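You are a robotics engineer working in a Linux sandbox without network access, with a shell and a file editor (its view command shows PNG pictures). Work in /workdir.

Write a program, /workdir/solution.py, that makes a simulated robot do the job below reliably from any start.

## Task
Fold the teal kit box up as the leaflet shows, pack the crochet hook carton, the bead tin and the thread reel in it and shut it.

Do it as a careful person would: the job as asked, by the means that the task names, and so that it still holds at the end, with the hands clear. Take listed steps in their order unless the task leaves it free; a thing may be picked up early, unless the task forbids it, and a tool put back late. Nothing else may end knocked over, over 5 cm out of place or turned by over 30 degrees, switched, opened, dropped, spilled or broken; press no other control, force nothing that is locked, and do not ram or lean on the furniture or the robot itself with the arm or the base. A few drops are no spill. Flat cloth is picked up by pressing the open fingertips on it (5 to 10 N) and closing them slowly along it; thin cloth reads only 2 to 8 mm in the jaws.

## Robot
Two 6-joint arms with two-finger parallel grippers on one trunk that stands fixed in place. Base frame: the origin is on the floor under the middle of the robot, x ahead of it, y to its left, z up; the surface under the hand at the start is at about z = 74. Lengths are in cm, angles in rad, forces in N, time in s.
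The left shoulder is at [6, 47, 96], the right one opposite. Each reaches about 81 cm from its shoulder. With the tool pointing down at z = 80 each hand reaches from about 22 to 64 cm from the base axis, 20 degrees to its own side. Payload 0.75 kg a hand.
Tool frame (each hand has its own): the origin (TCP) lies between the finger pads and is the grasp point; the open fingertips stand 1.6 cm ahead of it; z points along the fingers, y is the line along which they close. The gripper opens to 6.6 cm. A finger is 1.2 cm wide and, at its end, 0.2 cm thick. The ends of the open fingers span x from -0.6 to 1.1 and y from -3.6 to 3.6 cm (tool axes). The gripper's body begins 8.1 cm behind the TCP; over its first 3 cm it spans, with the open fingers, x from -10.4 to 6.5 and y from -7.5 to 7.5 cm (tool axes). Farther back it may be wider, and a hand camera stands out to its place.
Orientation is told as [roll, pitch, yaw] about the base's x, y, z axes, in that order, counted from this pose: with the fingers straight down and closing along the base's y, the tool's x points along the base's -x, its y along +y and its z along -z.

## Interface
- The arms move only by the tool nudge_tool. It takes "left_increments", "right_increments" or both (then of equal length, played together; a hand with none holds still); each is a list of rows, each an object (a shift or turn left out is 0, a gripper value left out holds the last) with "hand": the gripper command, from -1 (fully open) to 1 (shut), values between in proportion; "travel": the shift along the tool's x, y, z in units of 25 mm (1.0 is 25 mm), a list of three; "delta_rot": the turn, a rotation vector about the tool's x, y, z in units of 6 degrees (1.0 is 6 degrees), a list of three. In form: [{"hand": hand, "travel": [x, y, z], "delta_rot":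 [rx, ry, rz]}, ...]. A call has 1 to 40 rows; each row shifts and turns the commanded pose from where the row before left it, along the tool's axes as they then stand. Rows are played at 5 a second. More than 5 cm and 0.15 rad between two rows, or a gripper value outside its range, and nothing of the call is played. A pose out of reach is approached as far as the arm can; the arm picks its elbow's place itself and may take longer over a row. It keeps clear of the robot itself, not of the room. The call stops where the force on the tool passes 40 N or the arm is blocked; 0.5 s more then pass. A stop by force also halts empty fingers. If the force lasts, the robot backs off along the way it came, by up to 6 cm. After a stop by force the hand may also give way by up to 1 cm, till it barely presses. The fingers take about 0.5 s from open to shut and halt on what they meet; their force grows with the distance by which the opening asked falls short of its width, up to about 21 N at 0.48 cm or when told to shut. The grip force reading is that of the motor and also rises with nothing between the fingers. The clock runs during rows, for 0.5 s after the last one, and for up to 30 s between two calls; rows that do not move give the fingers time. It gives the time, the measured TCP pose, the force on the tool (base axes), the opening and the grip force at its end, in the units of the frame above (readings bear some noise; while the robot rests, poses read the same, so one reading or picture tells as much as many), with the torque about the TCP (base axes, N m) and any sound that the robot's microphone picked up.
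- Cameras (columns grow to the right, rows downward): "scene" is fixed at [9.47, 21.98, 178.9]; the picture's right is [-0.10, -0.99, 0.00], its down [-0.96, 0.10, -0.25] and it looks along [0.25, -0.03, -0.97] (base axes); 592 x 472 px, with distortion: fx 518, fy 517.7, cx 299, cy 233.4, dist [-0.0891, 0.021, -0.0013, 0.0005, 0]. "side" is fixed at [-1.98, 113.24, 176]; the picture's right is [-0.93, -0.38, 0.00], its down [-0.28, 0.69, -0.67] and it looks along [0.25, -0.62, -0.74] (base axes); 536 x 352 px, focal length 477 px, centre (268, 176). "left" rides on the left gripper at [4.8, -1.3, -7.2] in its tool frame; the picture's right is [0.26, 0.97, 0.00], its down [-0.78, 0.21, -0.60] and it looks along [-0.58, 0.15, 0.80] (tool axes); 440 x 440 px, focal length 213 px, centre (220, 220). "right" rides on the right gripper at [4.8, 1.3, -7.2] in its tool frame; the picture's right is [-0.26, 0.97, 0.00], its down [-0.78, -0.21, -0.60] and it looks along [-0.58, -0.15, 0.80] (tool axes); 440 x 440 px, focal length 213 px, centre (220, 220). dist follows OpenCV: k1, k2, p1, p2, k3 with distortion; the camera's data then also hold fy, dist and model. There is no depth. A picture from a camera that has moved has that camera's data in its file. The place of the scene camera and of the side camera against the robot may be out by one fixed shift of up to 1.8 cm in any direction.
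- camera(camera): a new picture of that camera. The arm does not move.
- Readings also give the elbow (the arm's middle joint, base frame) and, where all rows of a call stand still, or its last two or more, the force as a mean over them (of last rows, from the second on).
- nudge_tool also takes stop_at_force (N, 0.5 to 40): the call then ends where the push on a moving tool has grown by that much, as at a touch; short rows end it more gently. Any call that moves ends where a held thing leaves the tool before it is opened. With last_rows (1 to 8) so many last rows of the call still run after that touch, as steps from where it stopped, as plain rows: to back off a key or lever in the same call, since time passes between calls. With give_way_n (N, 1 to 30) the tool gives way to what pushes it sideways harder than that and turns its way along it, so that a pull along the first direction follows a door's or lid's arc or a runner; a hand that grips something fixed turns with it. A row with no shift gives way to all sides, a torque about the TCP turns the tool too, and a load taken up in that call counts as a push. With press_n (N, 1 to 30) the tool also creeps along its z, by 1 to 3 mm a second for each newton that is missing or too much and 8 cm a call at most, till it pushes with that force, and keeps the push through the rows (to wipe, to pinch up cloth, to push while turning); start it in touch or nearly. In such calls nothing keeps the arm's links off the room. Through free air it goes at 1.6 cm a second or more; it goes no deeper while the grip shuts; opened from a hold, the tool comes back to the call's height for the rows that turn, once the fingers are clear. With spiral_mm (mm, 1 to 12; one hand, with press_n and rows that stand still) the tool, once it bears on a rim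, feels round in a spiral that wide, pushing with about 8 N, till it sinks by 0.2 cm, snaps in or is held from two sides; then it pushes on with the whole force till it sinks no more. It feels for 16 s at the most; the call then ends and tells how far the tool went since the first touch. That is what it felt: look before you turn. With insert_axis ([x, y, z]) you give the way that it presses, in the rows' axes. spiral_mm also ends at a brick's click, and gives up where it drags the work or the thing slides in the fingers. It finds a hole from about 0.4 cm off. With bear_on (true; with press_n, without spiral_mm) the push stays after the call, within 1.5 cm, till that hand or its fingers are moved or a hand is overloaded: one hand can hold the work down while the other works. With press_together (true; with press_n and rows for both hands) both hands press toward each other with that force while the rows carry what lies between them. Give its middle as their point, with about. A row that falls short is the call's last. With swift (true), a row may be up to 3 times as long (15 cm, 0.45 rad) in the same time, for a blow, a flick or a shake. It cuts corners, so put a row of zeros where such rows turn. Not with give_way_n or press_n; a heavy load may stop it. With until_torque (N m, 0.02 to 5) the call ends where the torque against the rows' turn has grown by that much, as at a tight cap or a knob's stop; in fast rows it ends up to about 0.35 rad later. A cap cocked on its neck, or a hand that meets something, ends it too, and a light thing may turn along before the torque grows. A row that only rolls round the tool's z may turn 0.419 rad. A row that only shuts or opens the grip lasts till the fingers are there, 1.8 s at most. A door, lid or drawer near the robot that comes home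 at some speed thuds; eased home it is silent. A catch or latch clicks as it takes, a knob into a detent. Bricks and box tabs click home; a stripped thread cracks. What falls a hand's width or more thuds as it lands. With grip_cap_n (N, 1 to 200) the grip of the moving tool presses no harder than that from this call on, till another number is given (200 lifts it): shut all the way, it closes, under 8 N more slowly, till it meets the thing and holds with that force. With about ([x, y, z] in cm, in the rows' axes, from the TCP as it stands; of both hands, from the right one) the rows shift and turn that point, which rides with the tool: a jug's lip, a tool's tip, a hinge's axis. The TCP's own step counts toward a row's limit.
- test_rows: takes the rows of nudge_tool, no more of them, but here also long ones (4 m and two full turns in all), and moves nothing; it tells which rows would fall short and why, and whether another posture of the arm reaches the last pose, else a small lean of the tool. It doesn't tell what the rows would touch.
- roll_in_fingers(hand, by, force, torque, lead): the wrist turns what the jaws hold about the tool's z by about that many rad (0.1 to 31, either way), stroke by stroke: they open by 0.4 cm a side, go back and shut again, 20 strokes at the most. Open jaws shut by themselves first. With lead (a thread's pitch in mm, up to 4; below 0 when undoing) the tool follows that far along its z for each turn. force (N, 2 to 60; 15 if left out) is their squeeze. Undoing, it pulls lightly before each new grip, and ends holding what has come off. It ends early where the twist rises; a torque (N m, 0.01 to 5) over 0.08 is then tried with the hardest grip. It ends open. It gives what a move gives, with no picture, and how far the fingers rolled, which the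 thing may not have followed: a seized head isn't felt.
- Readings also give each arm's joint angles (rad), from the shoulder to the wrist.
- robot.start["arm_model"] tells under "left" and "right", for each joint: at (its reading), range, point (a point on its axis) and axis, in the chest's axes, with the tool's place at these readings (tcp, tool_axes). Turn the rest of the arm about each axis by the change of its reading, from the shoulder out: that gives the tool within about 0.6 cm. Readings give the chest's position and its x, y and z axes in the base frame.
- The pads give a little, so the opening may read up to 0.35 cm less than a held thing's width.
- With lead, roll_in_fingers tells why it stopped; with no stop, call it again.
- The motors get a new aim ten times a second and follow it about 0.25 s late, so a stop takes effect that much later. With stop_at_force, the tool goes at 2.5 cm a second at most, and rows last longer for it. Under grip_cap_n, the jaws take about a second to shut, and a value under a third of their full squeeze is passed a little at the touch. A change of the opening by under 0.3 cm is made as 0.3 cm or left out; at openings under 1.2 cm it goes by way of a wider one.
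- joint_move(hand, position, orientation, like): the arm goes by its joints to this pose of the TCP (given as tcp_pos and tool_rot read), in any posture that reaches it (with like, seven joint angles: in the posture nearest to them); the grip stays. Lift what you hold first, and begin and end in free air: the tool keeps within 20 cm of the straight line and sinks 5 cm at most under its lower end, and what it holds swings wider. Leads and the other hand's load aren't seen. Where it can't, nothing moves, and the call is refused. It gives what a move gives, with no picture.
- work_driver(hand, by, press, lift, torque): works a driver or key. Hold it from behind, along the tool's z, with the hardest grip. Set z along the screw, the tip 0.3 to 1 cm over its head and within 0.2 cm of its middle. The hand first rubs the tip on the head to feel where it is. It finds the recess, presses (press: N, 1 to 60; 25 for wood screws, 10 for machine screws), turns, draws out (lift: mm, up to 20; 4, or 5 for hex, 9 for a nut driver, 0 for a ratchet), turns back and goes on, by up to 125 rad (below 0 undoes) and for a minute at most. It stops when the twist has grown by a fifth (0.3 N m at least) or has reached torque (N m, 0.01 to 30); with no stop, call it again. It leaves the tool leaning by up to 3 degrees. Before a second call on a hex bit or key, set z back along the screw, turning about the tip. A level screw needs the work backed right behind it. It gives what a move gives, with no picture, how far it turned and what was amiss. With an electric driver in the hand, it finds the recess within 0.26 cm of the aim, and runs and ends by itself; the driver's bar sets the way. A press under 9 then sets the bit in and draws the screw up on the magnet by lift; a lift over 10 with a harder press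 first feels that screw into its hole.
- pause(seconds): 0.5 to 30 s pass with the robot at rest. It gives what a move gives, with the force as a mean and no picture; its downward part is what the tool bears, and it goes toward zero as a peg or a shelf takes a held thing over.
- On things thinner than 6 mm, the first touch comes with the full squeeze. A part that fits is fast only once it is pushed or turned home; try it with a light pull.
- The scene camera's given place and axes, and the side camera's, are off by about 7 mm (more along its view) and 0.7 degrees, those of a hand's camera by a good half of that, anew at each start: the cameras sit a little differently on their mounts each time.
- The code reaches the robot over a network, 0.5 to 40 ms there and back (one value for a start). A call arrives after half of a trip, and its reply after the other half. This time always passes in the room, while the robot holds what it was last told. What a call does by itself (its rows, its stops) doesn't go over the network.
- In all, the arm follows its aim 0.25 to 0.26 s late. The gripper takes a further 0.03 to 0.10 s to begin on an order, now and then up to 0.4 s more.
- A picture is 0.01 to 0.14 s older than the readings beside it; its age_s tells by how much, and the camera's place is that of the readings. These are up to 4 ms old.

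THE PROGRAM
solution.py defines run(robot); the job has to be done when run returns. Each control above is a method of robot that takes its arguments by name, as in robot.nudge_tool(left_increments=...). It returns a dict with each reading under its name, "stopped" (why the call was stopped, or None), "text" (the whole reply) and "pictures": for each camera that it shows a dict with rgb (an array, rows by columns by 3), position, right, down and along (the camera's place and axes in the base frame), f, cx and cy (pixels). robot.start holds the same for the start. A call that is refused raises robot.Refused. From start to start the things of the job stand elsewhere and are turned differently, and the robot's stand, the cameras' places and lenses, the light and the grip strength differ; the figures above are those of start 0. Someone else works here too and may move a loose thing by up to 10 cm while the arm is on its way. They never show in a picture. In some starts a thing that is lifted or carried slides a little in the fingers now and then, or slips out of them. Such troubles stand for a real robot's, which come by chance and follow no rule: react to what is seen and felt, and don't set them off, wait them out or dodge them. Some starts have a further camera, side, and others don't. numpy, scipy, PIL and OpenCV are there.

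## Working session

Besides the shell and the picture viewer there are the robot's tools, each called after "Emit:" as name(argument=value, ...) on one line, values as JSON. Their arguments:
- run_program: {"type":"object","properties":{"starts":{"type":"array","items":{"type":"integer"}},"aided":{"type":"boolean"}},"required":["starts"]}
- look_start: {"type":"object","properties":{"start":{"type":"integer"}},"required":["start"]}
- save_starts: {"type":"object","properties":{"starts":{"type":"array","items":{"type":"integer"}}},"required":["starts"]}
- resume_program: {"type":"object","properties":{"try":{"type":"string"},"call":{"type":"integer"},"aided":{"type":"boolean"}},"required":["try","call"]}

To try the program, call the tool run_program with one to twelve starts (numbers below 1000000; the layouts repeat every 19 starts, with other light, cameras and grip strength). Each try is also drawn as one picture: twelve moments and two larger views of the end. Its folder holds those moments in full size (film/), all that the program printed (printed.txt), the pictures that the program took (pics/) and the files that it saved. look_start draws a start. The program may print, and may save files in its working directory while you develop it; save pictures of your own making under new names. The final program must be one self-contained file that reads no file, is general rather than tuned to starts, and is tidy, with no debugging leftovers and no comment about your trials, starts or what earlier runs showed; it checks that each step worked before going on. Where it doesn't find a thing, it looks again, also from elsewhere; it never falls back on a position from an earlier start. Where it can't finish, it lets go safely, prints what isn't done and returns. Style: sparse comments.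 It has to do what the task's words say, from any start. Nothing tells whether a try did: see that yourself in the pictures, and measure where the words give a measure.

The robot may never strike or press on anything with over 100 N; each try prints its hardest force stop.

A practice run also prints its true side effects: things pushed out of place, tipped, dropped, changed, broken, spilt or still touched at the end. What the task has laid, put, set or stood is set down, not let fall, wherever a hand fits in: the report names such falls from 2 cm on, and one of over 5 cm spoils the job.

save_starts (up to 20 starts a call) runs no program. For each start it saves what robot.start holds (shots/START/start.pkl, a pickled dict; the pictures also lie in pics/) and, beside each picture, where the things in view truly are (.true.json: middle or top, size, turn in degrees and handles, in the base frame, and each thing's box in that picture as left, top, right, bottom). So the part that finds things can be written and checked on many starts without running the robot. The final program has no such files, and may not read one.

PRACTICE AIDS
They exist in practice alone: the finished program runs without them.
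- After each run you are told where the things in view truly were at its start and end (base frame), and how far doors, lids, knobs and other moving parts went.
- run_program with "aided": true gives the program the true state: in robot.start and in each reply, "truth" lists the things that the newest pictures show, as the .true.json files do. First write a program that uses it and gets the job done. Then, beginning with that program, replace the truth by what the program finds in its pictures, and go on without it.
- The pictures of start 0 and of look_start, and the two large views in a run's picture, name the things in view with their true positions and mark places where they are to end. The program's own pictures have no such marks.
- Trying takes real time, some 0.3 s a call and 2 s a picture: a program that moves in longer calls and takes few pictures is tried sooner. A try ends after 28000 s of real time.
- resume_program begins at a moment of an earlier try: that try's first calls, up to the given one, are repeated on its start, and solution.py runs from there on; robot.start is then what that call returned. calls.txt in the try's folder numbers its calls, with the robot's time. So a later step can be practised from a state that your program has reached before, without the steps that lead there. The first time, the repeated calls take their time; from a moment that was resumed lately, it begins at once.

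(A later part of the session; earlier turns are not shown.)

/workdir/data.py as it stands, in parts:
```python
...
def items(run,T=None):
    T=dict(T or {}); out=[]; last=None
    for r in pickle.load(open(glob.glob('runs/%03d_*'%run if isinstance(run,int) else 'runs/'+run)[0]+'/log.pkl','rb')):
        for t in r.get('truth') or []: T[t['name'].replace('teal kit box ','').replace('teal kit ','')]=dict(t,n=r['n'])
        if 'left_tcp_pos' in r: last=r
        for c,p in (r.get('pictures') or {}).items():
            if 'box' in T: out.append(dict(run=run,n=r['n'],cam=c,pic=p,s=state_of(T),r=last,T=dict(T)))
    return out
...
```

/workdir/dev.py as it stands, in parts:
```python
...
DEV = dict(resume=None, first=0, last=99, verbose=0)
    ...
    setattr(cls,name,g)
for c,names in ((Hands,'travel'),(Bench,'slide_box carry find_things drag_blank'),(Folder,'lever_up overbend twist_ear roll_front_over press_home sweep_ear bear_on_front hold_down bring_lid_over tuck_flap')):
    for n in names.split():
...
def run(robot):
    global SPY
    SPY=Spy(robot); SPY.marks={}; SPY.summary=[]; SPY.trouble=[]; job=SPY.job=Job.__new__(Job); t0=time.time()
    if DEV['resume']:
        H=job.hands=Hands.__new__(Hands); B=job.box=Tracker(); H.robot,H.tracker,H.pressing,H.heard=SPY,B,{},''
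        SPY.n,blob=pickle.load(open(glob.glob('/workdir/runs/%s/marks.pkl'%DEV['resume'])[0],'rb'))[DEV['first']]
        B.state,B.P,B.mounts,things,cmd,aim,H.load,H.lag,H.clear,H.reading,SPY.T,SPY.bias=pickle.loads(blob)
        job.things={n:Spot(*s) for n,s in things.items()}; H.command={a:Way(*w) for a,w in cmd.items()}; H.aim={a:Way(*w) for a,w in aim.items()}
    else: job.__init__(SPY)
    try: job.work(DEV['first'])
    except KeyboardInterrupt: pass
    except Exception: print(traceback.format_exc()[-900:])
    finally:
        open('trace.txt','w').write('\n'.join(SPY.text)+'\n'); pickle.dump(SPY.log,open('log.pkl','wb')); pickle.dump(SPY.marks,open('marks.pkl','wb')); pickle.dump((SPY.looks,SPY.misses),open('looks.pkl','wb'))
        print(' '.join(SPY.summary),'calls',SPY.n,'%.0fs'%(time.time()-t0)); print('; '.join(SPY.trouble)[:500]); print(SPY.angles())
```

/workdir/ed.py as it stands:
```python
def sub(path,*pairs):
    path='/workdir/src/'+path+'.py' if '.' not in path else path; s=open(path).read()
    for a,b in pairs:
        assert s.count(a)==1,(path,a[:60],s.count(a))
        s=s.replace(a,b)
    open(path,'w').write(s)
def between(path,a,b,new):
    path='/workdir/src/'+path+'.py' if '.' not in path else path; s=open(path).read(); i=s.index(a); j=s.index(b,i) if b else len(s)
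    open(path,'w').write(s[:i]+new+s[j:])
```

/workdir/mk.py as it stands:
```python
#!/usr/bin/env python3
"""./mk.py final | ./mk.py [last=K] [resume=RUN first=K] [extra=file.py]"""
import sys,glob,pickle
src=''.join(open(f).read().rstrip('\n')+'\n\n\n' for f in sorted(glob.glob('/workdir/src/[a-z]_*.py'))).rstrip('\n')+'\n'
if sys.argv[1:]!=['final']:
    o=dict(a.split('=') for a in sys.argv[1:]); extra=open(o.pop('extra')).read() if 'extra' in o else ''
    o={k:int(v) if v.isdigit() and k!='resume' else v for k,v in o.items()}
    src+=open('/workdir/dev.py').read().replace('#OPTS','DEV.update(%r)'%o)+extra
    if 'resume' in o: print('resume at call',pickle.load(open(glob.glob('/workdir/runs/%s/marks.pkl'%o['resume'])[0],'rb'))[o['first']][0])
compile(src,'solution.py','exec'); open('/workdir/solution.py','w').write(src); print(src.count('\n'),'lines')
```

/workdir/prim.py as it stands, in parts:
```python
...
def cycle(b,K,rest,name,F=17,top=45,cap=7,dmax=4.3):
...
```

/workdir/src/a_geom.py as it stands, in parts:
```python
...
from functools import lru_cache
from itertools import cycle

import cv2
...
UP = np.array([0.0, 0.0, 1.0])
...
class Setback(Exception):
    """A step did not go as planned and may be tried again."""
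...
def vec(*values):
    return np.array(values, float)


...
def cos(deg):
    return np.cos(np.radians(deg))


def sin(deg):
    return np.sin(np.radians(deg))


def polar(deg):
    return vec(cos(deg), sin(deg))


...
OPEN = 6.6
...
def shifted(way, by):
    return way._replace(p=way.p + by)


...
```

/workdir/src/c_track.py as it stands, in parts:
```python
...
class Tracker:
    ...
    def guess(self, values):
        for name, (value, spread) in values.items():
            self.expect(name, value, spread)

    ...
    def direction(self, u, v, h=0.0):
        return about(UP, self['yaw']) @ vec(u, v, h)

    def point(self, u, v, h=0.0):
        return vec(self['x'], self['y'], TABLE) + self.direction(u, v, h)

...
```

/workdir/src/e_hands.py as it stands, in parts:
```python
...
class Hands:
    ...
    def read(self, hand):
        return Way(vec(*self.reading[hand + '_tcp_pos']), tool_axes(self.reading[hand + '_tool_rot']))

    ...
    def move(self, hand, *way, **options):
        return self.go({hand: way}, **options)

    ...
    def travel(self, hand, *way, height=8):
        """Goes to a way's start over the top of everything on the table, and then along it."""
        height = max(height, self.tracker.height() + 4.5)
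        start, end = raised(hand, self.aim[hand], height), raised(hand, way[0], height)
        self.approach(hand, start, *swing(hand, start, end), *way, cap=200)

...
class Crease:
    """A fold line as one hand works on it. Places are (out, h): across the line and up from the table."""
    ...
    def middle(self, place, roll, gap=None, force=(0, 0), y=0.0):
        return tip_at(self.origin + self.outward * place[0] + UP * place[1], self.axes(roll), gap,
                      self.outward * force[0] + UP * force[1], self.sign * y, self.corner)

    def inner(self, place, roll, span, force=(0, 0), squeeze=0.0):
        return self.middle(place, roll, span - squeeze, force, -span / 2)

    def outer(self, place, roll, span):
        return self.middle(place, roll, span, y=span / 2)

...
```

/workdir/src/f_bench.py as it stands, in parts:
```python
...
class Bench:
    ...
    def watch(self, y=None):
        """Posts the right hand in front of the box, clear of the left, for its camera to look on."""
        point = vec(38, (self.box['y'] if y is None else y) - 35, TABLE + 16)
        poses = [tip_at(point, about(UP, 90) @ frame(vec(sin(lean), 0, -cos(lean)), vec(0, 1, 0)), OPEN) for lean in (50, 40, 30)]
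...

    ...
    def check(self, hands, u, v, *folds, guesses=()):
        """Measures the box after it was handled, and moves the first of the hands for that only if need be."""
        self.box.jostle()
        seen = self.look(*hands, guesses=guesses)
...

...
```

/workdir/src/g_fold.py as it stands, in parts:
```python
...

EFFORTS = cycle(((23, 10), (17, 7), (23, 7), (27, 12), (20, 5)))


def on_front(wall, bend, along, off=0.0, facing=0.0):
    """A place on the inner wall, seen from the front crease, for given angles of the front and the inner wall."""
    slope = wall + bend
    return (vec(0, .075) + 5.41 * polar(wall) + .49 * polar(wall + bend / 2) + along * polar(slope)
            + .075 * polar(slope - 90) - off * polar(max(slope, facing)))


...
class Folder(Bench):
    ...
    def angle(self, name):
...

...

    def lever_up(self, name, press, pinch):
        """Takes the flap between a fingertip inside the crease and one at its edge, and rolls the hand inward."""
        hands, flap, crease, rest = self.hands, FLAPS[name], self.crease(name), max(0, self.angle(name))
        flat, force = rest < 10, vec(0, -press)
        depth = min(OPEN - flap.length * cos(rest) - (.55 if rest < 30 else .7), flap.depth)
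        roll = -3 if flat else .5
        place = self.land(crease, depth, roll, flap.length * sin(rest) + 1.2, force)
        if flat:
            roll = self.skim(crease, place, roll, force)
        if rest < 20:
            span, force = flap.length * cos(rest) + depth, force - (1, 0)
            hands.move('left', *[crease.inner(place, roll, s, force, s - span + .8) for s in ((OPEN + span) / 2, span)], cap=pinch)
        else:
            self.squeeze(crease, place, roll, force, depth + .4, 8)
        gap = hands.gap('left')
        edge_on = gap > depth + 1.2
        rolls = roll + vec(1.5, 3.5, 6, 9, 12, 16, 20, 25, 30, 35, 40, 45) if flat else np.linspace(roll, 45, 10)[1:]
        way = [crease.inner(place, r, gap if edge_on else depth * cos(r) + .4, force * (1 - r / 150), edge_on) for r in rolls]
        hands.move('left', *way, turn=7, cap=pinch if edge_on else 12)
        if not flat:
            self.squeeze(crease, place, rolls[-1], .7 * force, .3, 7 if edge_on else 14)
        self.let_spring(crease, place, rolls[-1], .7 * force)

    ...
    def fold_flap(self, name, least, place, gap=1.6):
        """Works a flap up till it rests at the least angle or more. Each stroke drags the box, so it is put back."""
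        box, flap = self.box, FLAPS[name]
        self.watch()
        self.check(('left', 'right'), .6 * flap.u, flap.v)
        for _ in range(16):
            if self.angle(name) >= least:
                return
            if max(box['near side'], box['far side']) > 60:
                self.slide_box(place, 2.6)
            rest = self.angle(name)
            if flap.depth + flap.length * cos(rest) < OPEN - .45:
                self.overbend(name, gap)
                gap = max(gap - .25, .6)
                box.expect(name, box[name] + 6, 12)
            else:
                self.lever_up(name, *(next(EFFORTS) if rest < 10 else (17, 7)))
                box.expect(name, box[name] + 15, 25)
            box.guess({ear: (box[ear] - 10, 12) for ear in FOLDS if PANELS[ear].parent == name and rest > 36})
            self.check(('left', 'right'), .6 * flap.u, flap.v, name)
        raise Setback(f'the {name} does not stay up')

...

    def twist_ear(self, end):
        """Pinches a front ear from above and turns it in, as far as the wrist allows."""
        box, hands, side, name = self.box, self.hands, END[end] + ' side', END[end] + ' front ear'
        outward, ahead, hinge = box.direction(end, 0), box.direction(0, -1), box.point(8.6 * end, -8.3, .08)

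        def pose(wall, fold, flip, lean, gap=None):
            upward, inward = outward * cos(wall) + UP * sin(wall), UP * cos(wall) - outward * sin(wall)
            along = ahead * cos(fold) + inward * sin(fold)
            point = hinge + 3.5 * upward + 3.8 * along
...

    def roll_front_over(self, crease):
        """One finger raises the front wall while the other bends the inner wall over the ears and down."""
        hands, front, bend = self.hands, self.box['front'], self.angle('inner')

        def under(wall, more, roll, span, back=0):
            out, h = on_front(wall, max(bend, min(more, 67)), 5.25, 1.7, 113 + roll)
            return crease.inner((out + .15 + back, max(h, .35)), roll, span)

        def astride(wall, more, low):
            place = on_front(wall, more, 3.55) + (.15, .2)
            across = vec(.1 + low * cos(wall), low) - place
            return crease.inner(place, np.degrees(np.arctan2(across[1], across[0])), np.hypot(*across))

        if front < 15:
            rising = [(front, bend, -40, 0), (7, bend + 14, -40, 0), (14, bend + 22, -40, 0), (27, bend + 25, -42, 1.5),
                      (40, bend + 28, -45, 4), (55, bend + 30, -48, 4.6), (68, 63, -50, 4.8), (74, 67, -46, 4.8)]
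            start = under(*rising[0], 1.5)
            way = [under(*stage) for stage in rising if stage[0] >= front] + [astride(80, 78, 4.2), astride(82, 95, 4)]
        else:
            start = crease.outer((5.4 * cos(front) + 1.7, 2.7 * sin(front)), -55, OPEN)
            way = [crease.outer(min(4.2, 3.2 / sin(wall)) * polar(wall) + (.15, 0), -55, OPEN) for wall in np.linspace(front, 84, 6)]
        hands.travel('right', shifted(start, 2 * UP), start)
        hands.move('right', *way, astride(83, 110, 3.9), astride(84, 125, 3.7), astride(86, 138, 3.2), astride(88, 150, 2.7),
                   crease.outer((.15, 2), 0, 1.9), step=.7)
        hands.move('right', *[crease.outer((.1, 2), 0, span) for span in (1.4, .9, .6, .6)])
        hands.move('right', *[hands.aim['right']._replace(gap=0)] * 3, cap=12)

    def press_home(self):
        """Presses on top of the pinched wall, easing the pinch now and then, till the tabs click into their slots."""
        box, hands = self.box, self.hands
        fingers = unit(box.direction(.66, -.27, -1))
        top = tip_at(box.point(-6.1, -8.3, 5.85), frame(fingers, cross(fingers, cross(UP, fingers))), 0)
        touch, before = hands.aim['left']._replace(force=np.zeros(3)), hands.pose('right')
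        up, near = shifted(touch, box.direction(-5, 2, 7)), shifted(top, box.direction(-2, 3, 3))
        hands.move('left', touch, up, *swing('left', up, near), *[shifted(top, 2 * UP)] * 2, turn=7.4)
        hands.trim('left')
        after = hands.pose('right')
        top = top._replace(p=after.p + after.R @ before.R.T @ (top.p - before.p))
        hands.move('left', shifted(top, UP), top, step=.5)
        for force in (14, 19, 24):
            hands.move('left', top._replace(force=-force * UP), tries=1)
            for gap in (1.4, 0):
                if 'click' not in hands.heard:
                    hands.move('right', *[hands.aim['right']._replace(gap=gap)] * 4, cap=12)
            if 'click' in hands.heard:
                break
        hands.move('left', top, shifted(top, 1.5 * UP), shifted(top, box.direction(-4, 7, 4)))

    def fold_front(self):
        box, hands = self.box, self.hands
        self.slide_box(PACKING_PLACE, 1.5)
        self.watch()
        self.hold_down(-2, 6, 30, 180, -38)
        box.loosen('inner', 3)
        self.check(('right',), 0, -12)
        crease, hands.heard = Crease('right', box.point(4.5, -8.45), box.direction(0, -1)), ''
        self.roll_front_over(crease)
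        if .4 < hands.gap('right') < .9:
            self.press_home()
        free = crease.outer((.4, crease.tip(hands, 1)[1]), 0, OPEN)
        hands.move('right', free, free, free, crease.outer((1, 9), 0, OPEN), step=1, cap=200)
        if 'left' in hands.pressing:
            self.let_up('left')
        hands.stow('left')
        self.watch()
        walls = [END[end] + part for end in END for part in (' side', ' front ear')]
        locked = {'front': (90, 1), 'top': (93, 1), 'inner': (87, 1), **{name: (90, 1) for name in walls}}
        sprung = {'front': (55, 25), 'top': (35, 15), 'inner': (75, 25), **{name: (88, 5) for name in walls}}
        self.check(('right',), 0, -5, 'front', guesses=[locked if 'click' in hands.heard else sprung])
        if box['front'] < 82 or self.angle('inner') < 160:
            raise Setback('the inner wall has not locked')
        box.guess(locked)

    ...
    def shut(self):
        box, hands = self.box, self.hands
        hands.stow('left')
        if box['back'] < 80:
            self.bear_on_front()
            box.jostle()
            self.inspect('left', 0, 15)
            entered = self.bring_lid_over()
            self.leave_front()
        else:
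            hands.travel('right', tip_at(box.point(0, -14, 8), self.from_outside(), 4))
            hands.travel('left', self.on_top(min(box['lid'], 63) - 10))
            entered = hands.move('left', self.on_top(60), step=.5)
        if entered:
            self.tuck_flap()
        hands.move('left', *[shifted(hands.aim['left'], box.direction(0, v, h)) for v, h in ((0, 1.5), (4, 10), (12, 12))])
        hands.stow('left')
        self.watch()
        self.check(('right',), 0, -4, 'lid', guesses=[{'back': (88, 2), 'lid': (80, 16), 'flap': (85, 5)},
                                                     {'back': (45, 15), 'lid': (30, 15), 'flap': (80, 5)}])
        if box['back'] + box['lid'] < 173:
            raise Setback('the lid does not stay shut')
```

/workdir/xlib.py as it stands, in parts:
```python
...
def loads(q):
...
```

```bash
cd /workdir
for s in 4 7 8; do echo "#### $s"; awk '/== 5/,/== 6/' runs/053_start$s/trace.txt | grep -E "\. twist" | sed -E 's/ (nbe|fbe|iw)=-?[0-9]+//g; s/ box \[.*t[0-9]//; s/twist_ear//' | cut -c1-120 | head -12; done; for r in 052 053; do for f in runs/${r}_start*/trace.txt; do echo $f $(awk '/== 6/,/== 7/' $f | grep -m1 "\. hold_down" | grep -oE "(ns|fs)=[0-9]+"); done; done
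```

```text
#### 4
326   .   R2 (-9.28 -12.16 3.63) g3.99/0 F[3, 3, 5] t=1 ns=88 nfe=-10
327   .   R1 (-9.33 -12.19 3.54) g0.09/29 F[2, 2, 6] t=1 ns=88 nfe=-8
328   .   R34 (-7.81 -3.69 4.01) g0.11/29 F[7, 19, -1] fw=3 t=1 bw=-12 l=9 ns=81 nfe=161
329   .   R14 (-5.07 -8.50 3.84) g2.50/0 F[9, 11, -6] fw=1 t=1 bw=-1 l=1 ns=83 nfe=87
330   .   R6 (-4.88 -8.53 12.65) g6.60/0 F[-1, -1, -8] fw=1 bw=-1 l=1 ns=83 nfe=87
334   .   R2 (9.33 -12.10 3.39) g4.00/0 F[4, 3, 4] fw=1 t=1 bw=-1 l=1 fs=87 ffe=-11
335   .   R1 (9.35 -12.09 3.33) g0.09/29 F[1, 1, 5] fw=1 t=1 bw=-2 l=1 fs=88 ffe=-10
336   .   R38 (7.42 -4.53 3.81) g0.11/29 F[17, 16, -6] fw=2 t=1 bw=-10 l=7 fs=82 ffe=159
337   .   R15 (5.05 -8.67 4.10) g2.50/0 F[11, 14, -5] t=1 nfe=87 fs=88 ffe=87
338   .   R6 (5.24 -8.84 12.97) g6.60/0 F[-1, -1, -8] nfe=87 fs=88 ffe=87
#### 7
236   .   R2 (-9.80 -12.14 3.45) g4.00/0 F[2, 1, 4] t=1 ns=87 nfe=-13
237   .   R1 (-9.94 -12.20 3.25) g0.09/29 F[0, 1, 7] t=1 ns=85 nfe=-12
238   .   R34 (-8.01 -3.68 3.84) g0.09/29 F[6, 17, -2] t=1 bw=-8 l=7 ns=83 nfe=162
239   .   R14 (-5.16 -8.29 3.75) g2.48/0 F[5, 9, -6] t=1 bw=-1 l=1 ns=85 nfe=87
240   .   R6 (-4.89 -8.30 12.83) g6.60/0 F[0, 1, -7] bw=-1 l=1 ns=85 nfe=87
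244   .   R2 (9.58 -12.01 3.67) g4.00/0 F[2, 2, 4] t=1 bw=-1 l=1 fs=88 ffe=-12
245   .   R1 (9.59 -11.99 3.58) g0.09/29 F[3, 1, 8] t=1 bw=-1 l=1 fs=87 ffe=-12
246   .   R38 (7.85 -4.54 3.90) g0.14/29 F[17, 12, -2] fw=2 t=1 bw=-7 l=6 fs=81 ffe=160
247   .   R15 (5.23 -8.63 3.54) g2.50/0 F[11, 13, -6] t=1 nfe=87 fs=89 ffe=87
248   .   R6 (5.48 -8.61 12.59) g6.60/0 F[1, 0, -8] nfe=87 fs=89 ffe=87
#### 8
283   .   R2 (-10.09 -11.88 3.61) g3.97/0 F[2, 1, 5] ns=88 nfe=-19
284   .   R1 (-10.03 -11.86 3.52) g0.06/33 F[1, 2, 8] bw=-1 ns=88 nfe=-19
285   .   R36 (-7.55 -3.89 4.52) g0.16/33 F[2, 8, -3] fw=1 bw=-17 l=14 ns=78 nfe=160
286   .   R14 (-4.75 -8.41 4.03) g2.50/0 F[-6, -10, 2] fw=1 bw=-4 l=3 ns=86 nfe=86
287   .   R6 (-4.72 -8.44 13.11) g6.59/0 F[0, 0, -7] fw=1 bw=-4 l=3 ns=86 nfe=86
291   .   R2 (9.71 -12.15 3.61) g4.00/0 F[4, 0, 3] fw=1 bw=-3 l=3 fs=88 ffe=-12
292   .   R1 (9.71 -12.15 3.47) g0.06/33 F[5, 1, 7] fw=1 bw=-4 l=3 fs=89 ffe=-10
293   .   R38 (7.61 -3.98 3.90) g0.10/33 F[17, 18, -4] fw=3 bw=-12 l=9 nfe=86 fs=84 ffe=159
294   .   R15 (5.15 -8.44 3.74) g2.50/0 F[9, 12, -6] bw=-2 l=1 nfe=86 fs=89 ffe=86
295   .   R6 (5.27 -8.35 12.74) g6.59/0 F[0, 0, -7] bw=-2 l=1 nfe=86 fs=89 ffe=86
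runs/052_start0/trace.txt ns=80 fs=87
runs/052_start1/trace.txt ns=85 fs=90
runs/052_start11/trace.txt ns=86 fs=86
runs/052_start14/trace.txt ns=86 fs=89
runs/052_start2/trace.txt ns=87 fs=86
runs/052_start3/trace.txt ns=86 fs=87
runs/052_start4/trace.txt ns=82 fs=86
runs/052_start5/trace.txt
runs/052_start6/trace.txt ns=88 fs=88
runs/052_start9/trace.txt ns=84 fs=86
runs/053_start0/trace.txt ns=79 fs=91
runs/053_start1/trace.txt ns=84 fs=89
runs/053_start10/trace.txt ns=84 fs=90
runs/053_start11/trace.txt ns=87 fs=90
runs/053_start12/trace.txt ns=86 fs=91
runs/053_start4/trace.txt ns=83 fs=88
runs/053_start5/trace.txt ns=86 fs=91
runs/053_start6/trace.txt ns=85 fs=91
runs/053_start7/trace.txt ns=85 fs=89
runs/053_start8/trace.txt ns=86 fs=89
```

```bash
cd /workdir && awk '/== 12/,/== 13/' runs/053_start0/trace.txt | grep -v "\. travel" | sed -E 's/ (nbe|fbe|iw|nfe|ffe|ns|fs|t)=-?[0-9]+//g; s/ box \[.*t[0-9]//' | cut -c1-170 | head -60; sed -n 1,254p src/c_track.py
```

```text
602 == 12 shut the lid
602 bear_on_front
604   . bear_on_front  R8 (-0.05 -6.59 5.89) g4.06/1 F[-6, -17, 30] fw=91 bw=16 fl=78
607   SEE sl q0.07 0.00 1 (39.9 -2.5 0) d(0.59 0.01 0.5)  
607 bring_lid_over
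609   . bring_lid_over  L40 (0.15 2.68 13.01) g0.00/16 F[-6, 8, 4] fw=90 bw=90 l=38 fl=77 nw=95 fw=95
610   . bring_lid_over  L3 (0.19 1.47 11.26) g0.00/16 F[-7, 8, 5] fw=90 bw=90 l=51 fl=77 nw=95 fw=95
611   . bring_lid_over  L3 (0.17 1.00 9.89) g0.00/16 F[-6, 6, 5] fw=90 bw=90 l=60 fl=77 nw=95 fw=95
612   .   R8 (-0.30 -10.96 7.01) g4.00/0 F[10, 5, -9] fw=90 bw=90 l=61 fl=77 nw=95 fw=95
612 tuck_flap
613   . tuck_flap  R5 (-0.05 -12.40 10.90) g4.00/0 F[-2, -2, -7] fw=90 bw=90 l=61 fl=77 nw=95 fw=95
614   . tuck_flap  L3 (0.24 0.90 8.88) g0.00/17 F[-2, 4, 4] fw=90 bw=90 l=67 fl=77 nw=95 fw=95
616   SEE sr q0.06 0.02 9 (39.8 -2.5 1) d(0.51 -0.05 0.7) bw 86~1[90] l 73~1[67] fl 76~1[77] 
617   . tuck_flap  R11 (-0.02 -6.62 8.44) g4.00/0 F[-10, -8, 6] fw=90 bw=90 l=68 fl=109 nw=95 fw=95
618   . tuck_flap  L5 (0.15 0.93 6.61) g0.00/17 F[-6, 7, 5] R5 (-0.03 -7.67 6.06) g4.00/0 F[2, 3, 5] fw=90 bw=88 l=86 fl=92 nw=95 fw=95
619   . tuck_flap  R5 (-0.15 -14.17 11.79) g4.00/0 F[11, 5, -7] bw=88 l=86 fl=92 nw=95 fw=95
620   . tuck_flap  L4 (0.20 0.85 5.48) g0.00/16 F[-7, 8, 6] bw=88 l=94 fl=86 nw=95 fw=95
621   .   L11 (-0.09 13.04 17.45) g0.00/16 F[9, -6, -5] fw=90 bw=88 l=94 fl=86 nw=95
625   SEE sr q0.12 0.00 1 (39.7 -2.5 1) d(0.51 -0.23 0.8) bw 88~2[88] l 91~6[94] fl 85~5[86] 
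628   SEE sr q0.07 0.00 3 (39.8 -2.4 1) d(0.57 -0.16 0.8) bw 86~1[88] l 94~6[94] fl 85~5[86] 
631   SEE sr q0.07 0.00 0 (39.8 -2.4 1) d(0.55 -0.15 0.8) l 93~5[94] fl 85~5[86] 
634   SEE sr q0.06 0.00 4 (39.7 -2.3 1) d(0.53 -0.12 0.8) l 93~5[94] fl 85~5[86] 
637   SEE s q0.06 0.00 0 (39.8 -2.6 1) d(0.54 -0.33 0.6) l 94~5[94] fl 85~5[86] 
640   SEE sr q0.07 0.00 3 (39.8 -2.4 1) d(0.58 -0.19 0.6) l 93~5[94] fl 85~5[86] 
643   SEE sr q0.07 0.00 1 (39.8 -2.4 1) d(0.55 -0.17 0.7) l 93~5[94] fl 85~5[86] 
646   SEE sr q0.06 0.00 4 (39.7 -2.4 1) d(0.53 -0.14 0.6) l 93~5[94] fl 85~5[86] 
649   SEE s q0.06 0.00 0 (39.8 -2.6 0) d(0.54 -0.33 0.4) l 93~5[94] fl 85~5[86] 
650   .   L3 (-10.71 47.43 22.18) g6.58/0 F[4, -2, 2] fw=90 fl=86
651   .   R3 (-11.47 -41.95 22.50) g6.60/0 F[6, 0, -3] fw=90 fl=86
654   .   L3 (-0.12 0.89 10.01) g0.00/17 F[2, -2, 3] fw=90 bw=88 l=94 fl=86 nw=95 fw=95
654 tuck_flap
655   . tuck_flap  R3 (-0.11 -12.74 10.94) g4.00/0 F[-2, -2, -7] fw=90 bw=88 l=94 fl=86 nw=95 fw=95
656   . tuck_flap  L2 (-0.16 0.87 9.18) g0.00/16 F[1, -1, 4] fw=90 bw=88 l=94 nw=95 fw=95
658   SEE sr q0.08 0.01 24 (39.7 -2.3 1) d(0.51 -0.06 0.7) bw 94~1[88] l 85~1[94] fl 69~3[86] 
659   . tuck_flap  R11 (-0.01 -6.73 8.58) g4.00/0 F[-9, -7, 5] fw=90 bw=88 l=94 fl=86 nw=95 fw=95
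660   . tuck_flap  L5 (0.28 0.97 7.23) g0.00/17 F[-2, 2, 4] R5 (-0.01 -7.84 6.03) g4.00/0 F[2, 2, 4] fw=90 bw=88 l=94 fl=86 fw=95
661   . tuck_flap  R5 (-0.07 -14.38 11.86) g4.00/0 F[10, 5, -7] bw=88 l=94 fl=86 nw=95 fw=95
662   . tuck_flap  L4 (0.20 1.10 5.71) g0.00/17 F[-6, 6, 5] bw=88 l=94 fl=86 nw=95 fw=95
663   .   L11 (-0.21 13.12 17.66) g0.00/16 F[9, -7, -5] fw=90 bw=88 l=94 fl=86 nw=95
664   MISS left [-0.2   0.13 -0.64] 0.9
667   SEE sr q0.13 0.00 2 (39.7 -2.5 1) d(0.53 -0.25 0.6) bw 88~2[88] l 92~8[94] fl 85~5[86] 
668   MISS right [ 0.46  0.02 -0.55] 1.1
670   SEE sr q0.07 0.00 4 (39.8 -2.4 1) d(0.57 -0.15 0.7) bw 86~1[88] l 94~8[94] fl 85~5[86] 
673   SEE sr q0.07 0.00 1 (39.8 -2.4 1) d(0.55 -0.15 0.8) l 93~8[94] fl 85~5[86] 
676   SEE sr q0.06 0.00 3 (39.7 -2.3 1) d(0.53 -0.12 0.8) l 93~7[94] fl 85~5[86] 
679   SEE s q0.06 0.00 0 (39.8 -2.5 1) d(0.54 -0.32 0.6) l 94~7[94] fl 85~5[86] 
682   SEE sr q0.07 0.00 4 (39.8 -2.4 1) d(0.59 -0.18 0.9) l 94~7[94] fl 85~5[86] 
685   SEE sr q0.07 0.00 1 (39.8 -2.4 1) d(0.56 -0.16 0.9) l 94~7[94] fl 85~5[86] 
688   SEE sr q0.06 0.00 4 (39.8 -2.4 1) d(0.54 -0.13 0.9) l 94~7[94] fl 85~5[86] 
691   SEE s q0.06 0.00 0 (39.7 -2.6 1) d(0.53 -0.33 0.8) l 94~7[94] fl 85~5[86] 
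692   .   L3 (-10.75 47.59 21.82) g6.60/0 F[5, 0, 2] fw=90 fl=86
693   .   R3 (-11.75 -41.96 22.42) g6.60/0 F[10, 1, 2] fw=90 fl=86
696   .   L3 (-0.01 0.96 10.00) g0.00/17 F[2, 0, 4] fw=90 bw=88 l=94 fl=86 nw=95 fw=95
696 tuck_flap
697   . tuck_flap  R3 (-0.11 -12.79 11.22) g4.00/0 F[-2, -2, -7] fw=90 bw=88 l=94 fl=86 nw=95 fw=95
698   . tuck_flap  L2 (-0.12 1.04 9.08) g0.00/17 F[-2, 1, 4] fw=90 bw=88 l=94 nw=95 fw=95
700   SEE sr q0.08 0.01 23 (39.7 -2.3 1) d(0.52 -0.03 0.9) bw 96~2[88] l 84~2[94] fl 78~6[86] 
701   . tuck_flap  R11 (-0.06 -6.70 8.71) g4.00/0 F[-10, -8, 5] fw=90 bw=88 l=94 fl=86 nw=95 fw=95
702   . tuck_flap  L5 (0.18 1.20 6.91) g0.00/17 F[-7, 7, 5] R5 (-0.13 -7.82 6.20) g4.00/0 F[3, 3, 4] fw=90 bw=88 l=94 fl=86 fw=95
703   . tuck_flap  R5 (-0.14 -14.35 11.91) g4.00/0 F[11, 5, -6] bw=88 l=94 fl=86 nw=95 fw=95
# ---------------------------------------------------------------- tracking the box and the arms' errors

class Fit:
    """Matches the box to several pictures at once.

    It varies z: for each picture a shift and a turn of the box before the camera, and then the loose folds.
    """

    def __init__(self, tracker, pictures):
        self.tracker, self.pictures, self.first_fold = tracker, pictures, 6 * len(pictures)
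        self.loose = [tracker.index[name][0] for name in FOLDS if tracker.spread(name) > 1.8]
        self.sights = [tracker.sight(picture, tracker.state) for picture in pictures]
        self.pivots = [vec(0, 0, np.clip(t[2], 12, 200)) for _, t in self.sights]
        self.prior = self.linearised(tracker.state)[2]
        self.precision, self.z = np.linalg.inv(self.prior), np.zeros(len(self.prior))

    def coordinates(self, state):
        parts = []
        for picture, (R0, t0), pivot in zip(self.pictures, self.sights, self.pivots):
            R, t = self.tracker.sight(picture, state)
            S = R @ R0.T
            parts += [t - pivot - S @ (t0 - pivot), np.degrees(turn_of(S))]
        return np.concatenate(parts + [(state - self.tracker.state)[self.loose]])

    def linearised(self, state):
        """z at a state, its derivative by the state, and its covariance with the play in the arms."""
        here = self.coordinates(state)
        H = np.column_stack([self.coordinates(state + d) - here for d in np.eye(len(state)) * .01]) / .01
        return here, H, H @ (self.tracker.P + np.diag(self.tracker.play ** 2)) @ H.T

    def view(self, n, z):
        (R, t), pivot, shift, S = self.sights[n], self.pivots[n], z[6 * n:][:3], turned(np.radians(z[6 * n + 3:][:3]))
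        state = self.tracker.state.copy()
        state[self.loose] += z[self.first_fold:]
        return S @ R, S @ (t - pivot) + pivot + shift, self.tracker.angles(state)

    def residual(self, n, z, level):
        picture = self.pictures[n]
        return picture.residual(*self.view(n, z), level if picture.camera in SHOULDER else max(level // 2, 2))

    def cost(self, z, level):
        return z @ self.precision @ z + sum(np.square(self.residual(n, z, level)).sum() for n in range(len(self.pictures)))

    def descend(self, level, rounds):
        """Gauss-Newton on pictures that are level times smaller. Returns the information that they hold."""
        cost, unit_steps = self.cost(self.z, level), np.eye(len(self.z))
        for _ in range(rounds):
            information, slope = np.zeros_like(self.prior), self.precision @ self.z
            for n, picture in enumerate(self.pictures):
                own = np.r_[6 * n:6 * n + 6, self.first_fold:len(self.z)]
                cm = .35 * level * self.pivots[n][2] / picture.K[0, 0]
                steps = np.minimum(cm * np.r_[1, 1, 2, 5, 5, 3, [10] * len(self.loose)], 6)
                J = np.stack([self.residual(n, self.z + d, level) - self.residual(n, self.z - d, level)
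                              for d in steps[:, None] * unit_steps[own]]) / np.float32(2 * steps[:, None])
                information[np.ix_(own, own)] += J @ J.T
                slope[own] += J @ self.residual(n, self.z, level)
            start, before, dz = self.z, cost, -np.linalg.solve(information + self.precision, slope)
            for stride in (.3, 1, 2, 4):
                trial = self.cost(start + stride * dz, level)
                if trial >= cost:
                    break
                self.z, cost = start + stride * dz, trial
            if before - cost < .5:
                break
        return information

    def scan(self, level):
        """Tries each fold that is little known at all of its likely angles."""
        for i in range(self.first_fold, len(self.z)):
            reach = 2.5 * np.sqrt(self.prior[i, i])
            if reach > 10:
                trials = np.tile(self.z, (2 * int(reach / 4) + 2, 1))
                trials[1:, i] = np.linspace(-reach, reach, len(trials) - 1)
                self.z = min(trials, key=lambda z: self.cost(z, level))

    def solve(self):
        blur = min(4 * np.sqrt(np.trace(self.prior[6 * n:, 6 * n:][:2, :2])) * picture.K[0, 0] / self.pivots[n][2]
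                   for n, picture in enumerate(self.pictures))
        for level in (32, 16):
            if 3 * level < blur:
                self.descend(level, 5)
        for level in (8, 4):
            self.scan(level)
            self.descend(level, 7)
        return self.descend(2, 4)

    def misfit(self):
        """The worst shares of missing and of surplus teal, and how unlikely z is."""
        shares = [picture.misfit(picture.render(*self.view(n, self.z))) for n, picture in enumerate(self.pictures)]
        return np.r_[np.max(shares, 0), self.z @ self.precision @ self.z]


class Tracker:
    """A Kalman filter over the box's pose, its folds, the joints' offsets and the cameras' mounts."""

    # for each unknown, its spread at the start and its play from picture to picture
    UNKNOWNS = {'x': ([9], [0]), 'y': ([9], [0]), 'yaw': ([30], [0]), **{name: ([.05], [0]) for name in FOLDS},
                'scene': ([1.2] * 3 + [.7] * 3, [.07] * 3 + [.03] * 3),
                **{hand: ([1.2, 1.2, 1.2, 3.5, 2.5, 2.5, .4, .4, .5, .3, .3, .3],
                          [.1, .1, .1, .3, .25, .25, .06, .06, .06, .1, .1, .1]) for hand in SHOULDER}}

    def __init__(self):
        self.spreads, self.play = (np.concatenate(part) for part in zip(*self.UNKNOWNS.values()))
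        owners = np.array([name for name, (spreads, _) in self.UNKNOWNS.items() for _ in spreads])
        self.index = {name: np.flatnonzero(owners == name) for name in self.UNKNOWNS}
        self.mounts = {}
        self.restart((0, 0))

    def restart(self, centre):
        self.P = np.diag(self.spreads ** 2)
        self.state = np.r_[centre, np.zeros(len(self.P) - 2)]

    def __getitem__(self, name):
        return float(self.state[self.index[name][0]])

    def spread(self, name):
        return float(np.sqrt(self.P[self.index[name][0], self.index[name][0]]))

    def expect(self, name, value, spread):
        i = self.index[name][0]
        self.state[i], self.P[i], self.P[:, i] = value, 0, 0
        self.P[i, i] = spread ** 2

    def guess(self, values):
        for name, (value, spread) in values.items():
            self.expect(name, value, spread)

    def loosen(self, name, spread):
        self.expect(name, self[name], np.hypot(self.spread(name), spread))

    def jostle(self, shift=1.1, turn=2.5):
        for name, spread in (('x', shift), ('y', shift), ('yaw', turn)):
            self.loosen(name, spread)

    def doubt(self):
        self.jostle(2, 6)
        for name in FOLDS:
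            if abs(self[name]) > 3:
                self.expect(name, self[name], max(self.spread(name), 10))

    def settle(self, camera):
        """Takes a camera's calibration as final."""
        self.P[self.index[camera]], self.P[:, self.index[camera]] = 0, 0

    def offsets(self, hand):
        return np.radians(self.state[self.index[hand][:6]])

    @staticmethod
    def angles(state):
        return tuple(state[3:3 + len(FOLDS)])

    def corners(self):
        return folded(self.angles(self.state))[0]

    def height(self):
        return self.corners()[..., 2].max()

    def direction(self, u, v, h=0.0):
        return about(UP, self['yaw']) @ vec(u, v, h)

    def point(self, u, v, h=0.0):
        return vec(self['x'], self['y'], TABLE) + self.direction(u, v, h)

    def eye(self, picture, state=None):
        """The camera's true place and axes."""
        error = (self.state if state is None else state)[self.index[picture.camera]]
        place, axes = picture.place + error[-6:-3], picture.axes
        if picture.camera in SHOULDER:
            p, R = forward(picture.camera, picture.joints + np.radians(error[:6]))
            place, axes = self.mounts[picture.camera]
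            place, axes = p + R @ (place + error[-6:-3]), axes @ R.T
        return place, turned(np.radians(error[-3:])) @ axes

    def sight(self, picture, state):
        """Rotation and shift from the box's axes to the camera's."""
        place, axes = self.eye(picture, state)
        return axes @ about(UP, state[2]), axes @ (vec(state[0], state[1], TABLE) - place)

    def expected(self, picture):
        return picture.render(*self.sight(picture, self.state), self.angles(self.state))

    def fit_fingertips(self, hand, pictures):
        """Corrects a hand camera's mount by where it sees the open fingertips."""
        gray = np.float32(np.percentile([p.rgb.max(2) for p in pictures], 70, axis=0))
        rows = self.index[hand][6:]

        def pixel(point, error):
            place, axes = self.mounts[hand]
            return pictures[0].pixels(turned(np.radians(error[3:])) @ axes @ (point - place - error[:3]))

        for side in (-1, 1):
            tip, error = vec(.25, 3.46 * side, 1.6), self.state[rows]
            expected = pixel(tip, error)
            along = unit(expected - pixel(vec(.25, 3.9 * side, -.5), error))
            corner = np.int32(expected) - 45
            patch = cv2.resize(gray[corner[1]:corner[1] + 90, corner[0]:corner[0] + 90], None, fx=3, fy=3)
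            dark, light = np.percentile(patch, [8, 60])
            _, labels, stats, _ = cv2.connectedComponentsWithStats(np.uint8(patch <= dark + .4 * (light - dark)))
            finger = (np.argwhere(labels == 1 + stats[1:, 4].argmax())[:, ::-1] + .5) / 3 - .5 + corner
            seen = np.mean([finger[(finger @ about(UP, a)[:2, :2] @ along).argmax()] for a in (-42, 42)], 0)
            H = np.zeros((2, len(self.state)))
            H[:, rows] = np.column_stack([pixel(tip, error + d) - expected for d in np.eye(6) * .01]) / .01
            inverse_spread = np.linalg.inv(H @ self.P @ H.T + np.eye(2))
            if (seen - expected) @ inverse_spread @ (seen - expected) < 16:
                gain = self.P @ H.T @ inverse_spread
                self.state += gain @ (seen - expected)
                self.P -= gain @ H @ self.P

    def screen(self, picture):
        """Leaves out of a picture what the robot's platform covers and the print on the lid."""
        place, axes = self.eye(picture)
        picture.cover((np.array([(-30, -70, 77), (20.5, -70, 77), (20.5, 70, 77), (-30, 70, 77)]) - place) @ axes.T)
        R, t = self.sight(picture, self.state)
        lid, normal = (part[list(PANELS).index('lid')] @ R.T for part in folded(self.angles(self.state))[:2])
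        if normal @ (lid[0] + t) > 0:
            picture.cover(.84 * lid[:4] + .16 * lid[:4].mean(0) + t)

    def observe(self, *pictures):
        """Fits the box to pictures of one moment, each from another camera. Returns whether it fitted."""
        for picture in pictures:
            self.screen(picture)
        pictures = [picture for picture in pictures if (self.expected(picture) * picture.known).sum() > 1500]
        if not pictures:
            return False
        fit = Fit(self, pictures)
        information = fit.solve()
        if (fit.misfit() > (.2, .15, 35 + 10 * len(pictures))).any():
            return False
        state = self.state
        for _ in range(3):
            here, H, prior = fit.linearised(state)
            gain, precision = self.P @ H.T, np.linalg.inv(prior)
            state = self.state + gain @ precision @ (fit.z - here + H @ (state - self.state))
        self.state = state
        self.P -= gain @ (precision - precision @ np.linalg.inv(precision + information) @ precision) @ gain.T
        self.P = (self.P + self.P.T) / 2
        return True

    def search(self, picture, turns):
        """Moves the estimate to where the box's outline, turned by one of the turns, matches a picture best."""
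        plan = Plan()
        eye = self.eye(picture)
        found = plan.of(picture, (1.4 * picture.teal - .4) * picture.known, *eye)
        shape = plan.of(picture, self.expected(picture), *eye)
        centre = ((vec(self['x'], self['y']) - plan.low) * plan.per_cm)[::-1]
        best = None
        for turn in turns:
            warp = cv2.getRotationMatrix2D(tuple(centre), turn, 1)
            warp[:, 2] += 80 - centre
            score = cv2.filter2D(found, -1, cv2.warpAffine(shape, warp, (161, 161)), borderType=cv2.BORDER_CONSTANT)
            if best is None or score.max() > best[0]:
                best = score.max(), plan.xy[np.unravel_index(score.argmax(), score.shape)], turn
        _, (x, y), turn = best
        self.guess({'x': (x, 2), 'y': (y, 2), 'yaw': (self['yaw'] + turn, 4)})
```

```bash
cd /workdir && cat > /tmp/e1.py <<'E'
from ed import *
G='src/g_fold.py'
sub(G,("""

EFFORTS = cycle(((23, 10), (17, 7), (23, 7), (27, 12), (20, 5)))
""",""),
("""def on_front(wall, bend, along, off=0.0, facing=0.0):
    \"\"\"A place on the inner wall, seen from the front crease, for given angles of the front and the inner wall.\"\"\"
    slope = wall + bend
    return (vec(0, .075) + 5.41 * polar(wall) + .49 * polar(wall + bend / 2) + along * polar(slope)
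            + .075 * polar(slope - 90) - off * polar(max(slope, facing)))
""","""def on_front(wall, bend, along):
    \"\"\"A place on the inner wall, seen from the front crease, for given angles of the front and the inner wall.\"\"\"
    return (vec(0, .075) + 5.41 * polar(wall) + .49 * polar(wall + bend / 2) + along * polar(wall + bend)
            + .075 * polar(wall + bend - 90))
"""),
("def lever_up(self, name, press, pinch):","def lever_up(self, name):"),
("        flat, force = rest < 10, vec(0, -press)\n","        flat = rest < 10\n        force, pinch = (vec(0, -24), 10) if flat else (vec(0, -17), 7)\n"),
("self.lever_up(name, *(next(EFFORTS) if rest < 10 else (17, 7)))","self.lever_up(name)"),
("""        self.check(('right',), 0, -4, 'lid', guesses=[{'back': (88, 2), 'lid': (80, 16), 'flap': (85, 5)},
                                                     {'back': (45, 15), 'lid': (30, 15), 'flap': (80, 5)}])""",
"""        self.check(('right',), 0, -4, guesses=[{'back': (88, 2), 'lid': (80, 16), 'flap': (85, 5)},
                                              {'back': (45, 15), 'lid': (30, 15), 'flap': (80, 5)}])"""))
sub('src/a_geom.py',("from itertools import cycle\n",""))
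s=open(G).read()
a=s.index('    def roll_front_over'); b=s.index('        hands.move(\'right\', *[crease.outer((.1, 2), 0, span)')
s=s[:a]+'''    def crease_front(self):
        """Raises the front wall by the inner wall so that it keeps a bend and a finger fits under it."""
        box, hands, first, rest = self.box, self.hands, self.box['front'], self.angle('inner') + 4
        crease = Crease('right', box.point(0, -8.45), box.direction(0, -1))

        def at(wall, bend, gap=None):
            return crease.middle(on_front(wall, bend, 3.8), np.clip(wall + bend - 90, -44, 15), gap)

        astride, low, high = at(first, rest, 3), max(rest, 44 - first), max(rest - 20, 32)
        hands.travel('right', shifted(astride, -3.5 * astride.R[:, 2]))
        hands.move('right', astride, step=1)
        hands.move('right', at(first, low, 0), cap=14)
        way = [at(*stage) for stage in np.linspace((first, low), (80, high), 9)]
        hands.move('right', *way, *way[-1:] * 6, at(62, high), at(44, high))
        free = at(44, high, 4)
        hands.move('right', free, free, shifted(free, -4.5 * free.R[:, 2]), cap=200)
        self.watch()
        box.guess({'front': (32, 14), 'inner': (high - box['top'], 12)})
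        self.check(('right',), 0, -12, 'front')

    def roll_front_over(self, crease):
        """One finger raises the front wall while the other bends the inner wall over the ears and down."""
        box, hands, rest = self.box, self.hands, self.angle('inner')

        def astride(wall, bend, along, low):
            place = on_front(wall, bend, along) + (.15, .2)
            drop = min(place[1] - low, .76 * OPEN)
            across = max(.1 + low * cos(wall) / sin(wall) - place[0], .84 * drop)
            return crease.inner(place, -np.degrees(np.arctan2(drop, across)), np.hypot(across, drop))

        risen = max(rest - 5, min(rest + 30, 100))
        way = [astride(*stage) for stage in np.linspace((box['front'], rest, 2.6, 2.3), (76, risen, 3.55, 3.5), 6)]
        way += [astride(wall, bend, 3.55, low) for wall, bend, low in ((78, 78, 3.8), (79, 95, 3.8), (81, 110, 3.8), (83, 125, 3.7),
                                                                       (86, 138, 3.2), (88, 150, 2.7)) if bend > risen]
        hands.travel('right', shifted(way[0], box.direction(0, -4, 2)), shifted(way[0], box.direction(0, -1.5, 1)))
        hands.move('right', *way, crease.outer((.15, 2), 0, 1.9), step=.7)
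'''+s[b:]
a=s.index("        for force in (14, 19, 24):"); b=s.index("        hands.move('left', top, shifted(top, 1.5 * UP), shifted(top, box.direction(-4, 7, 4)))")
s=s[:a]+'''        for force, pinch in ((14, 5), (19, 5), (23, 3), (5, 12), (19, 6), (23, 4)):
            hands.move('left', top._replace(force=-force * UP), tries=1)
            if 'click' not in hands.heard:
                hands.move('right', *[hands.aim['right']._replace(gap=0)] * 5, cap=pinch, tries=1)
            if 'click' in hands.heard:
                break
'''+s[b:]
s=s.replace('Presses on top of the pinched wall, easing the pinch now and then, till','Presses on top of the pinched wall and eases the pinch till')
s=s.replace("""        self.check(('right',), 0, -12)
        crease, hands.heard""","""        self.check(('right',), 0, -12)
        if box['front'] < 26:
            self.crease_front()
        if box['front'] < 26:
            raise Setback('the front wall does not stay up')
        crease, hands.heard""")
open(G,'w').write(s)
s=open('dev.py').read()
s=s.replace("twist_ear roll_front_over","twist_ear crease_front roll_front_over")
s=s.replace("""SPY.n,blob=pickle.load(open(glob.glob('/workdir/runs/%s/marks.pkl'%DEV['resume'])[0],'rb'))[DEV['first']]""",
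"""found=[(np.abs(np.array(pickle.loads(b)[9]['left_tcp_pos']+pickle.loads(b)[9]['right_tcp_pos'])-np.r_[robot.start['left_tcp_pos'],robot.start['right_tcp_pos']]).sum()+abs(pickle.loads(b)[9]['time_s']-robot.start['time_s'])/20,k,n,b,f) for f in glob.glob('/workdir/runs/%s/marks.pkl'%DEV['resume']) for k,(n,b) in pickle.load(open(f,'rb')).items() if k==DEV['first']]
        err,_,SPY.n,blob,f=min(found); print('resumed',f.split('/')[-2],'%.2f'%err)""")
open('dev.py','w').write(s)
s=open('mk.py').read()
s=s.replace("""if 'resume' in o: print('resume at call',pickle.load(open(glob.glob('/workdir/runs/%s/marks.pkl'%o['resume'])[0],'rb'))[o['first']][0])""",
"""if 'resume' in o: print('resume at',[(f.split('/')[-2],pickle.load(open(f,'rb')).get(o['first'],[None])[0]) for f in sorted(glob.glob('/workdir/runs/%s/marks.pkl'%o['resume']))])""")
open('mk.py','w').write(s)
E
PYTHONPATH=. python3 /tmp/e1.py && grep -n "SPY.marks\[k\]" dev.py | cut -c150-420; cat mock.py | cut -c1-250
```

```text
H.command.items()},{a:tuple(w) for a,w in H.aim.items()},H.load,H.lag,H.clear,{k:v for k,v in H.reading.items() if k!='pictures'},SPY.T,SPY.bias)); H.robot=SPY
"""Kinematic dry run of solution.py: perfect arms, folds follow a script. python3 mock.py START.."""
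import sys,runpy,pickle,numpy as np,data
from scipy.spatial import cKDTree
from dry import hull,BODY
from xlib import R_of,rpy_of,rv2R,A,SH
S={-d['run']:d for d in data.shots() if d['cam']=='scene'}
for k in map(int,sys.argv[1:]):
    g=runpy.run_path('solution.py')['run'].__globals__; s=S[k]['s']; T=S[k]['T']
    g['friction_band']=lambda q:(np.zeros(6),np.zeros(6)); g['wind_up']=lambda *a:np.zeros(6)
    class M:
        class Refused(Exception): pass
        def __init__(m):
            m.start=dict(S[k]['r']); m.p={a:(np.array(m.start[a+'_tcp_pos']),R_of(m.start[a+'_tool_rot'])) for a in SH}; m.g={a:6.6 for a in SH}; m.t=0; m.block=0; m.times={}
        def nudge_tool(m,left_increments=None,right_increments=None,**kw):
            rows={'left':left_increments,'right':right_increments}; n=max(len(v or []) for v in rows.values()); dm=zm=99; xm=-99
            assert not(left_increments and right_increments) or len(left_increments)==len(right_increments)
            for i in range(n):
                for a,v in rows.items():
                    if not v: continue
                    r=v[i]; p,R=m.p[a]; m.p[a]=(p+R@A(*r['travel'])*2.5,R@rv2R(A(*r['delta_rot'])*np.radians(6)))
                    if 'hand' in r: m.g[a]=max((1-r['hand'])*3.3,m.block)
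                H={a:hull(a,*m.p[a],m.g[a]) for a in SH}
                if np.linalg.norm(m.p['left'][0]-m.p['right'][0])<40: dm=min(dm,cKDTree(H['left']).query(H['right'],distance_upper_bound=8)[0].min())
                zm=min(zm,min((BODY[a]@m.p[a][1].T+m.p[a][0])[:,2].min() for a in SH)-74)
                h=H['left']; h=h[np.abs(h[:,1]-s['y']-7)<23]
                if len(h): xm=max(xm,(h[:,0]-.27*(h[:,2]-74)).max()-LEAF)
            m.t+=n*.2+.5; sp=g['SPY']
            if dm<3.3: print('[%d %s clear %.1f]'%(sp.n,sp.tag,dm),end='')
            if zm<.6: print('[%d %s low %.1f]'%(sp.n,sp.tag,zm),end='')
            if xm>0: print('[%d %s leaflet %.1f]'%(sp.n,sp.tag,xm),end='')
            r=dict(stopped=None,text='time_s',heard='')
            for a in SH: r.update({a+'_tcp_pos':list(m.p[a][0]),a+'_tool_rot':list(rpy_of(m.p[a][1])),a+'_finger_gap':m.g[a],a+'_gripper_force':0,a+'_elbow':[10,0,130],a+'_contact_force':[0,0,0]})
            return r
        def camera(m,camera): return dict(pictures={camera:S[k]['r']['pictures'][camera]},text='')
        def pause(m,seconds): return m.nudge_tool([{'travel':[0,0,0],'delta_rot':[0,0,0]}])
    LEAF=max(55,(np.vstack([p.outline for p in g['PANELS'].values()])@rv2R([0,0,np.radians(s['yaw'])])[:2,:2].T)[:,0].max()+s['x']+2)
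    import os; rs=np.random.RandomState(k+100*int(os.environ.get('SEED',0))); JIT={n:rs.uniform(-1,1,2)*float(os.environ.get('JIT',0)) for n in ('tin','reel','carton')}
    m=M(); Tr=g['Tracker']; B=g['Bench']; F=g['Folder']
    def search(t,*a):
        for n in ('x','y','yaw'): t.expect(n,s[n],.1)
    def observe(t,*a):
        for n in g['FOLDS']: t.expect(n,86 if 'ear' in n and t[n]==65 else 92 if n=='lid' and t[n]==80 else t[n],.1)
        return True
    g['Hands'].trim=lambda *a:0
    Tr.search=search; Tr.observe=observe; Tr.fit_fingertips=lambda *a:0
    def note(b,p,names=g['KINDS'],*a):
        for n,mm in (('tin','bead tin'),('reel','thread reel'),('carton','crochet hook carton')): b.things.setdefault(n,g['Spot'](A(*T[mm]['centre'][:2])+JIT[n],T[mm]['yaw']))
        return set(names)
    B.note_things=note
    def wrap(c,name,before=None,after=None):
        f=getattr(c,name)
        def w(self,*a,**kw):
            before and before(self,*a); r=f(self,*a,**kw); after and after(self,*a); return r
        setattr(c,name,w)
    wrap(B,'carry',lambda b,h,n,*a:setattr(m,'block',g['KINDS'][n].width-.1),lambda b,*a:setattr(m,'block',0))
    wrap(F,'lever_up',after=lambda b,n,*a:b.box.expect(n,b.box[n]+(8 if b.box[n]<25 else 25),1))
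    wrap(F,'overbend',after=lambda b,n,*a:b.box.expect(n,85,1))
    F.skim=lambda b,c,p,r,f:-1.3
    oldgrips=g['grips']
    def grips(h,n,a,b,r):
        o=oldgrips(h,n,a,b,r); print('%s%s(%.0f %.0f)>(%.0f %.0f)s%.1ft%.0f '%(h[0],n[0],*a.xy,*b.xy,o[0],np.degrees(np.arccos(-o[1][2,2]))),end='') if b.xy[1]<-8 or h=='left' or o[0]<-.6 else 0; return o
    g['grips']=grips
    wrap(F,'roll_front_over',lambda *a:setattr(m,'block',.55),lambda *a:setattr(m,'block',0))
    wrap(F,'press_home',after=lambda b,*a:setattr(b.hands,'heard','click'))
    wrap(g['Job'],'attempt',after=lambda b,st:m.times.update({st.__name__:round(m.t)}))
    print('== start',k); g['run'](m)
```

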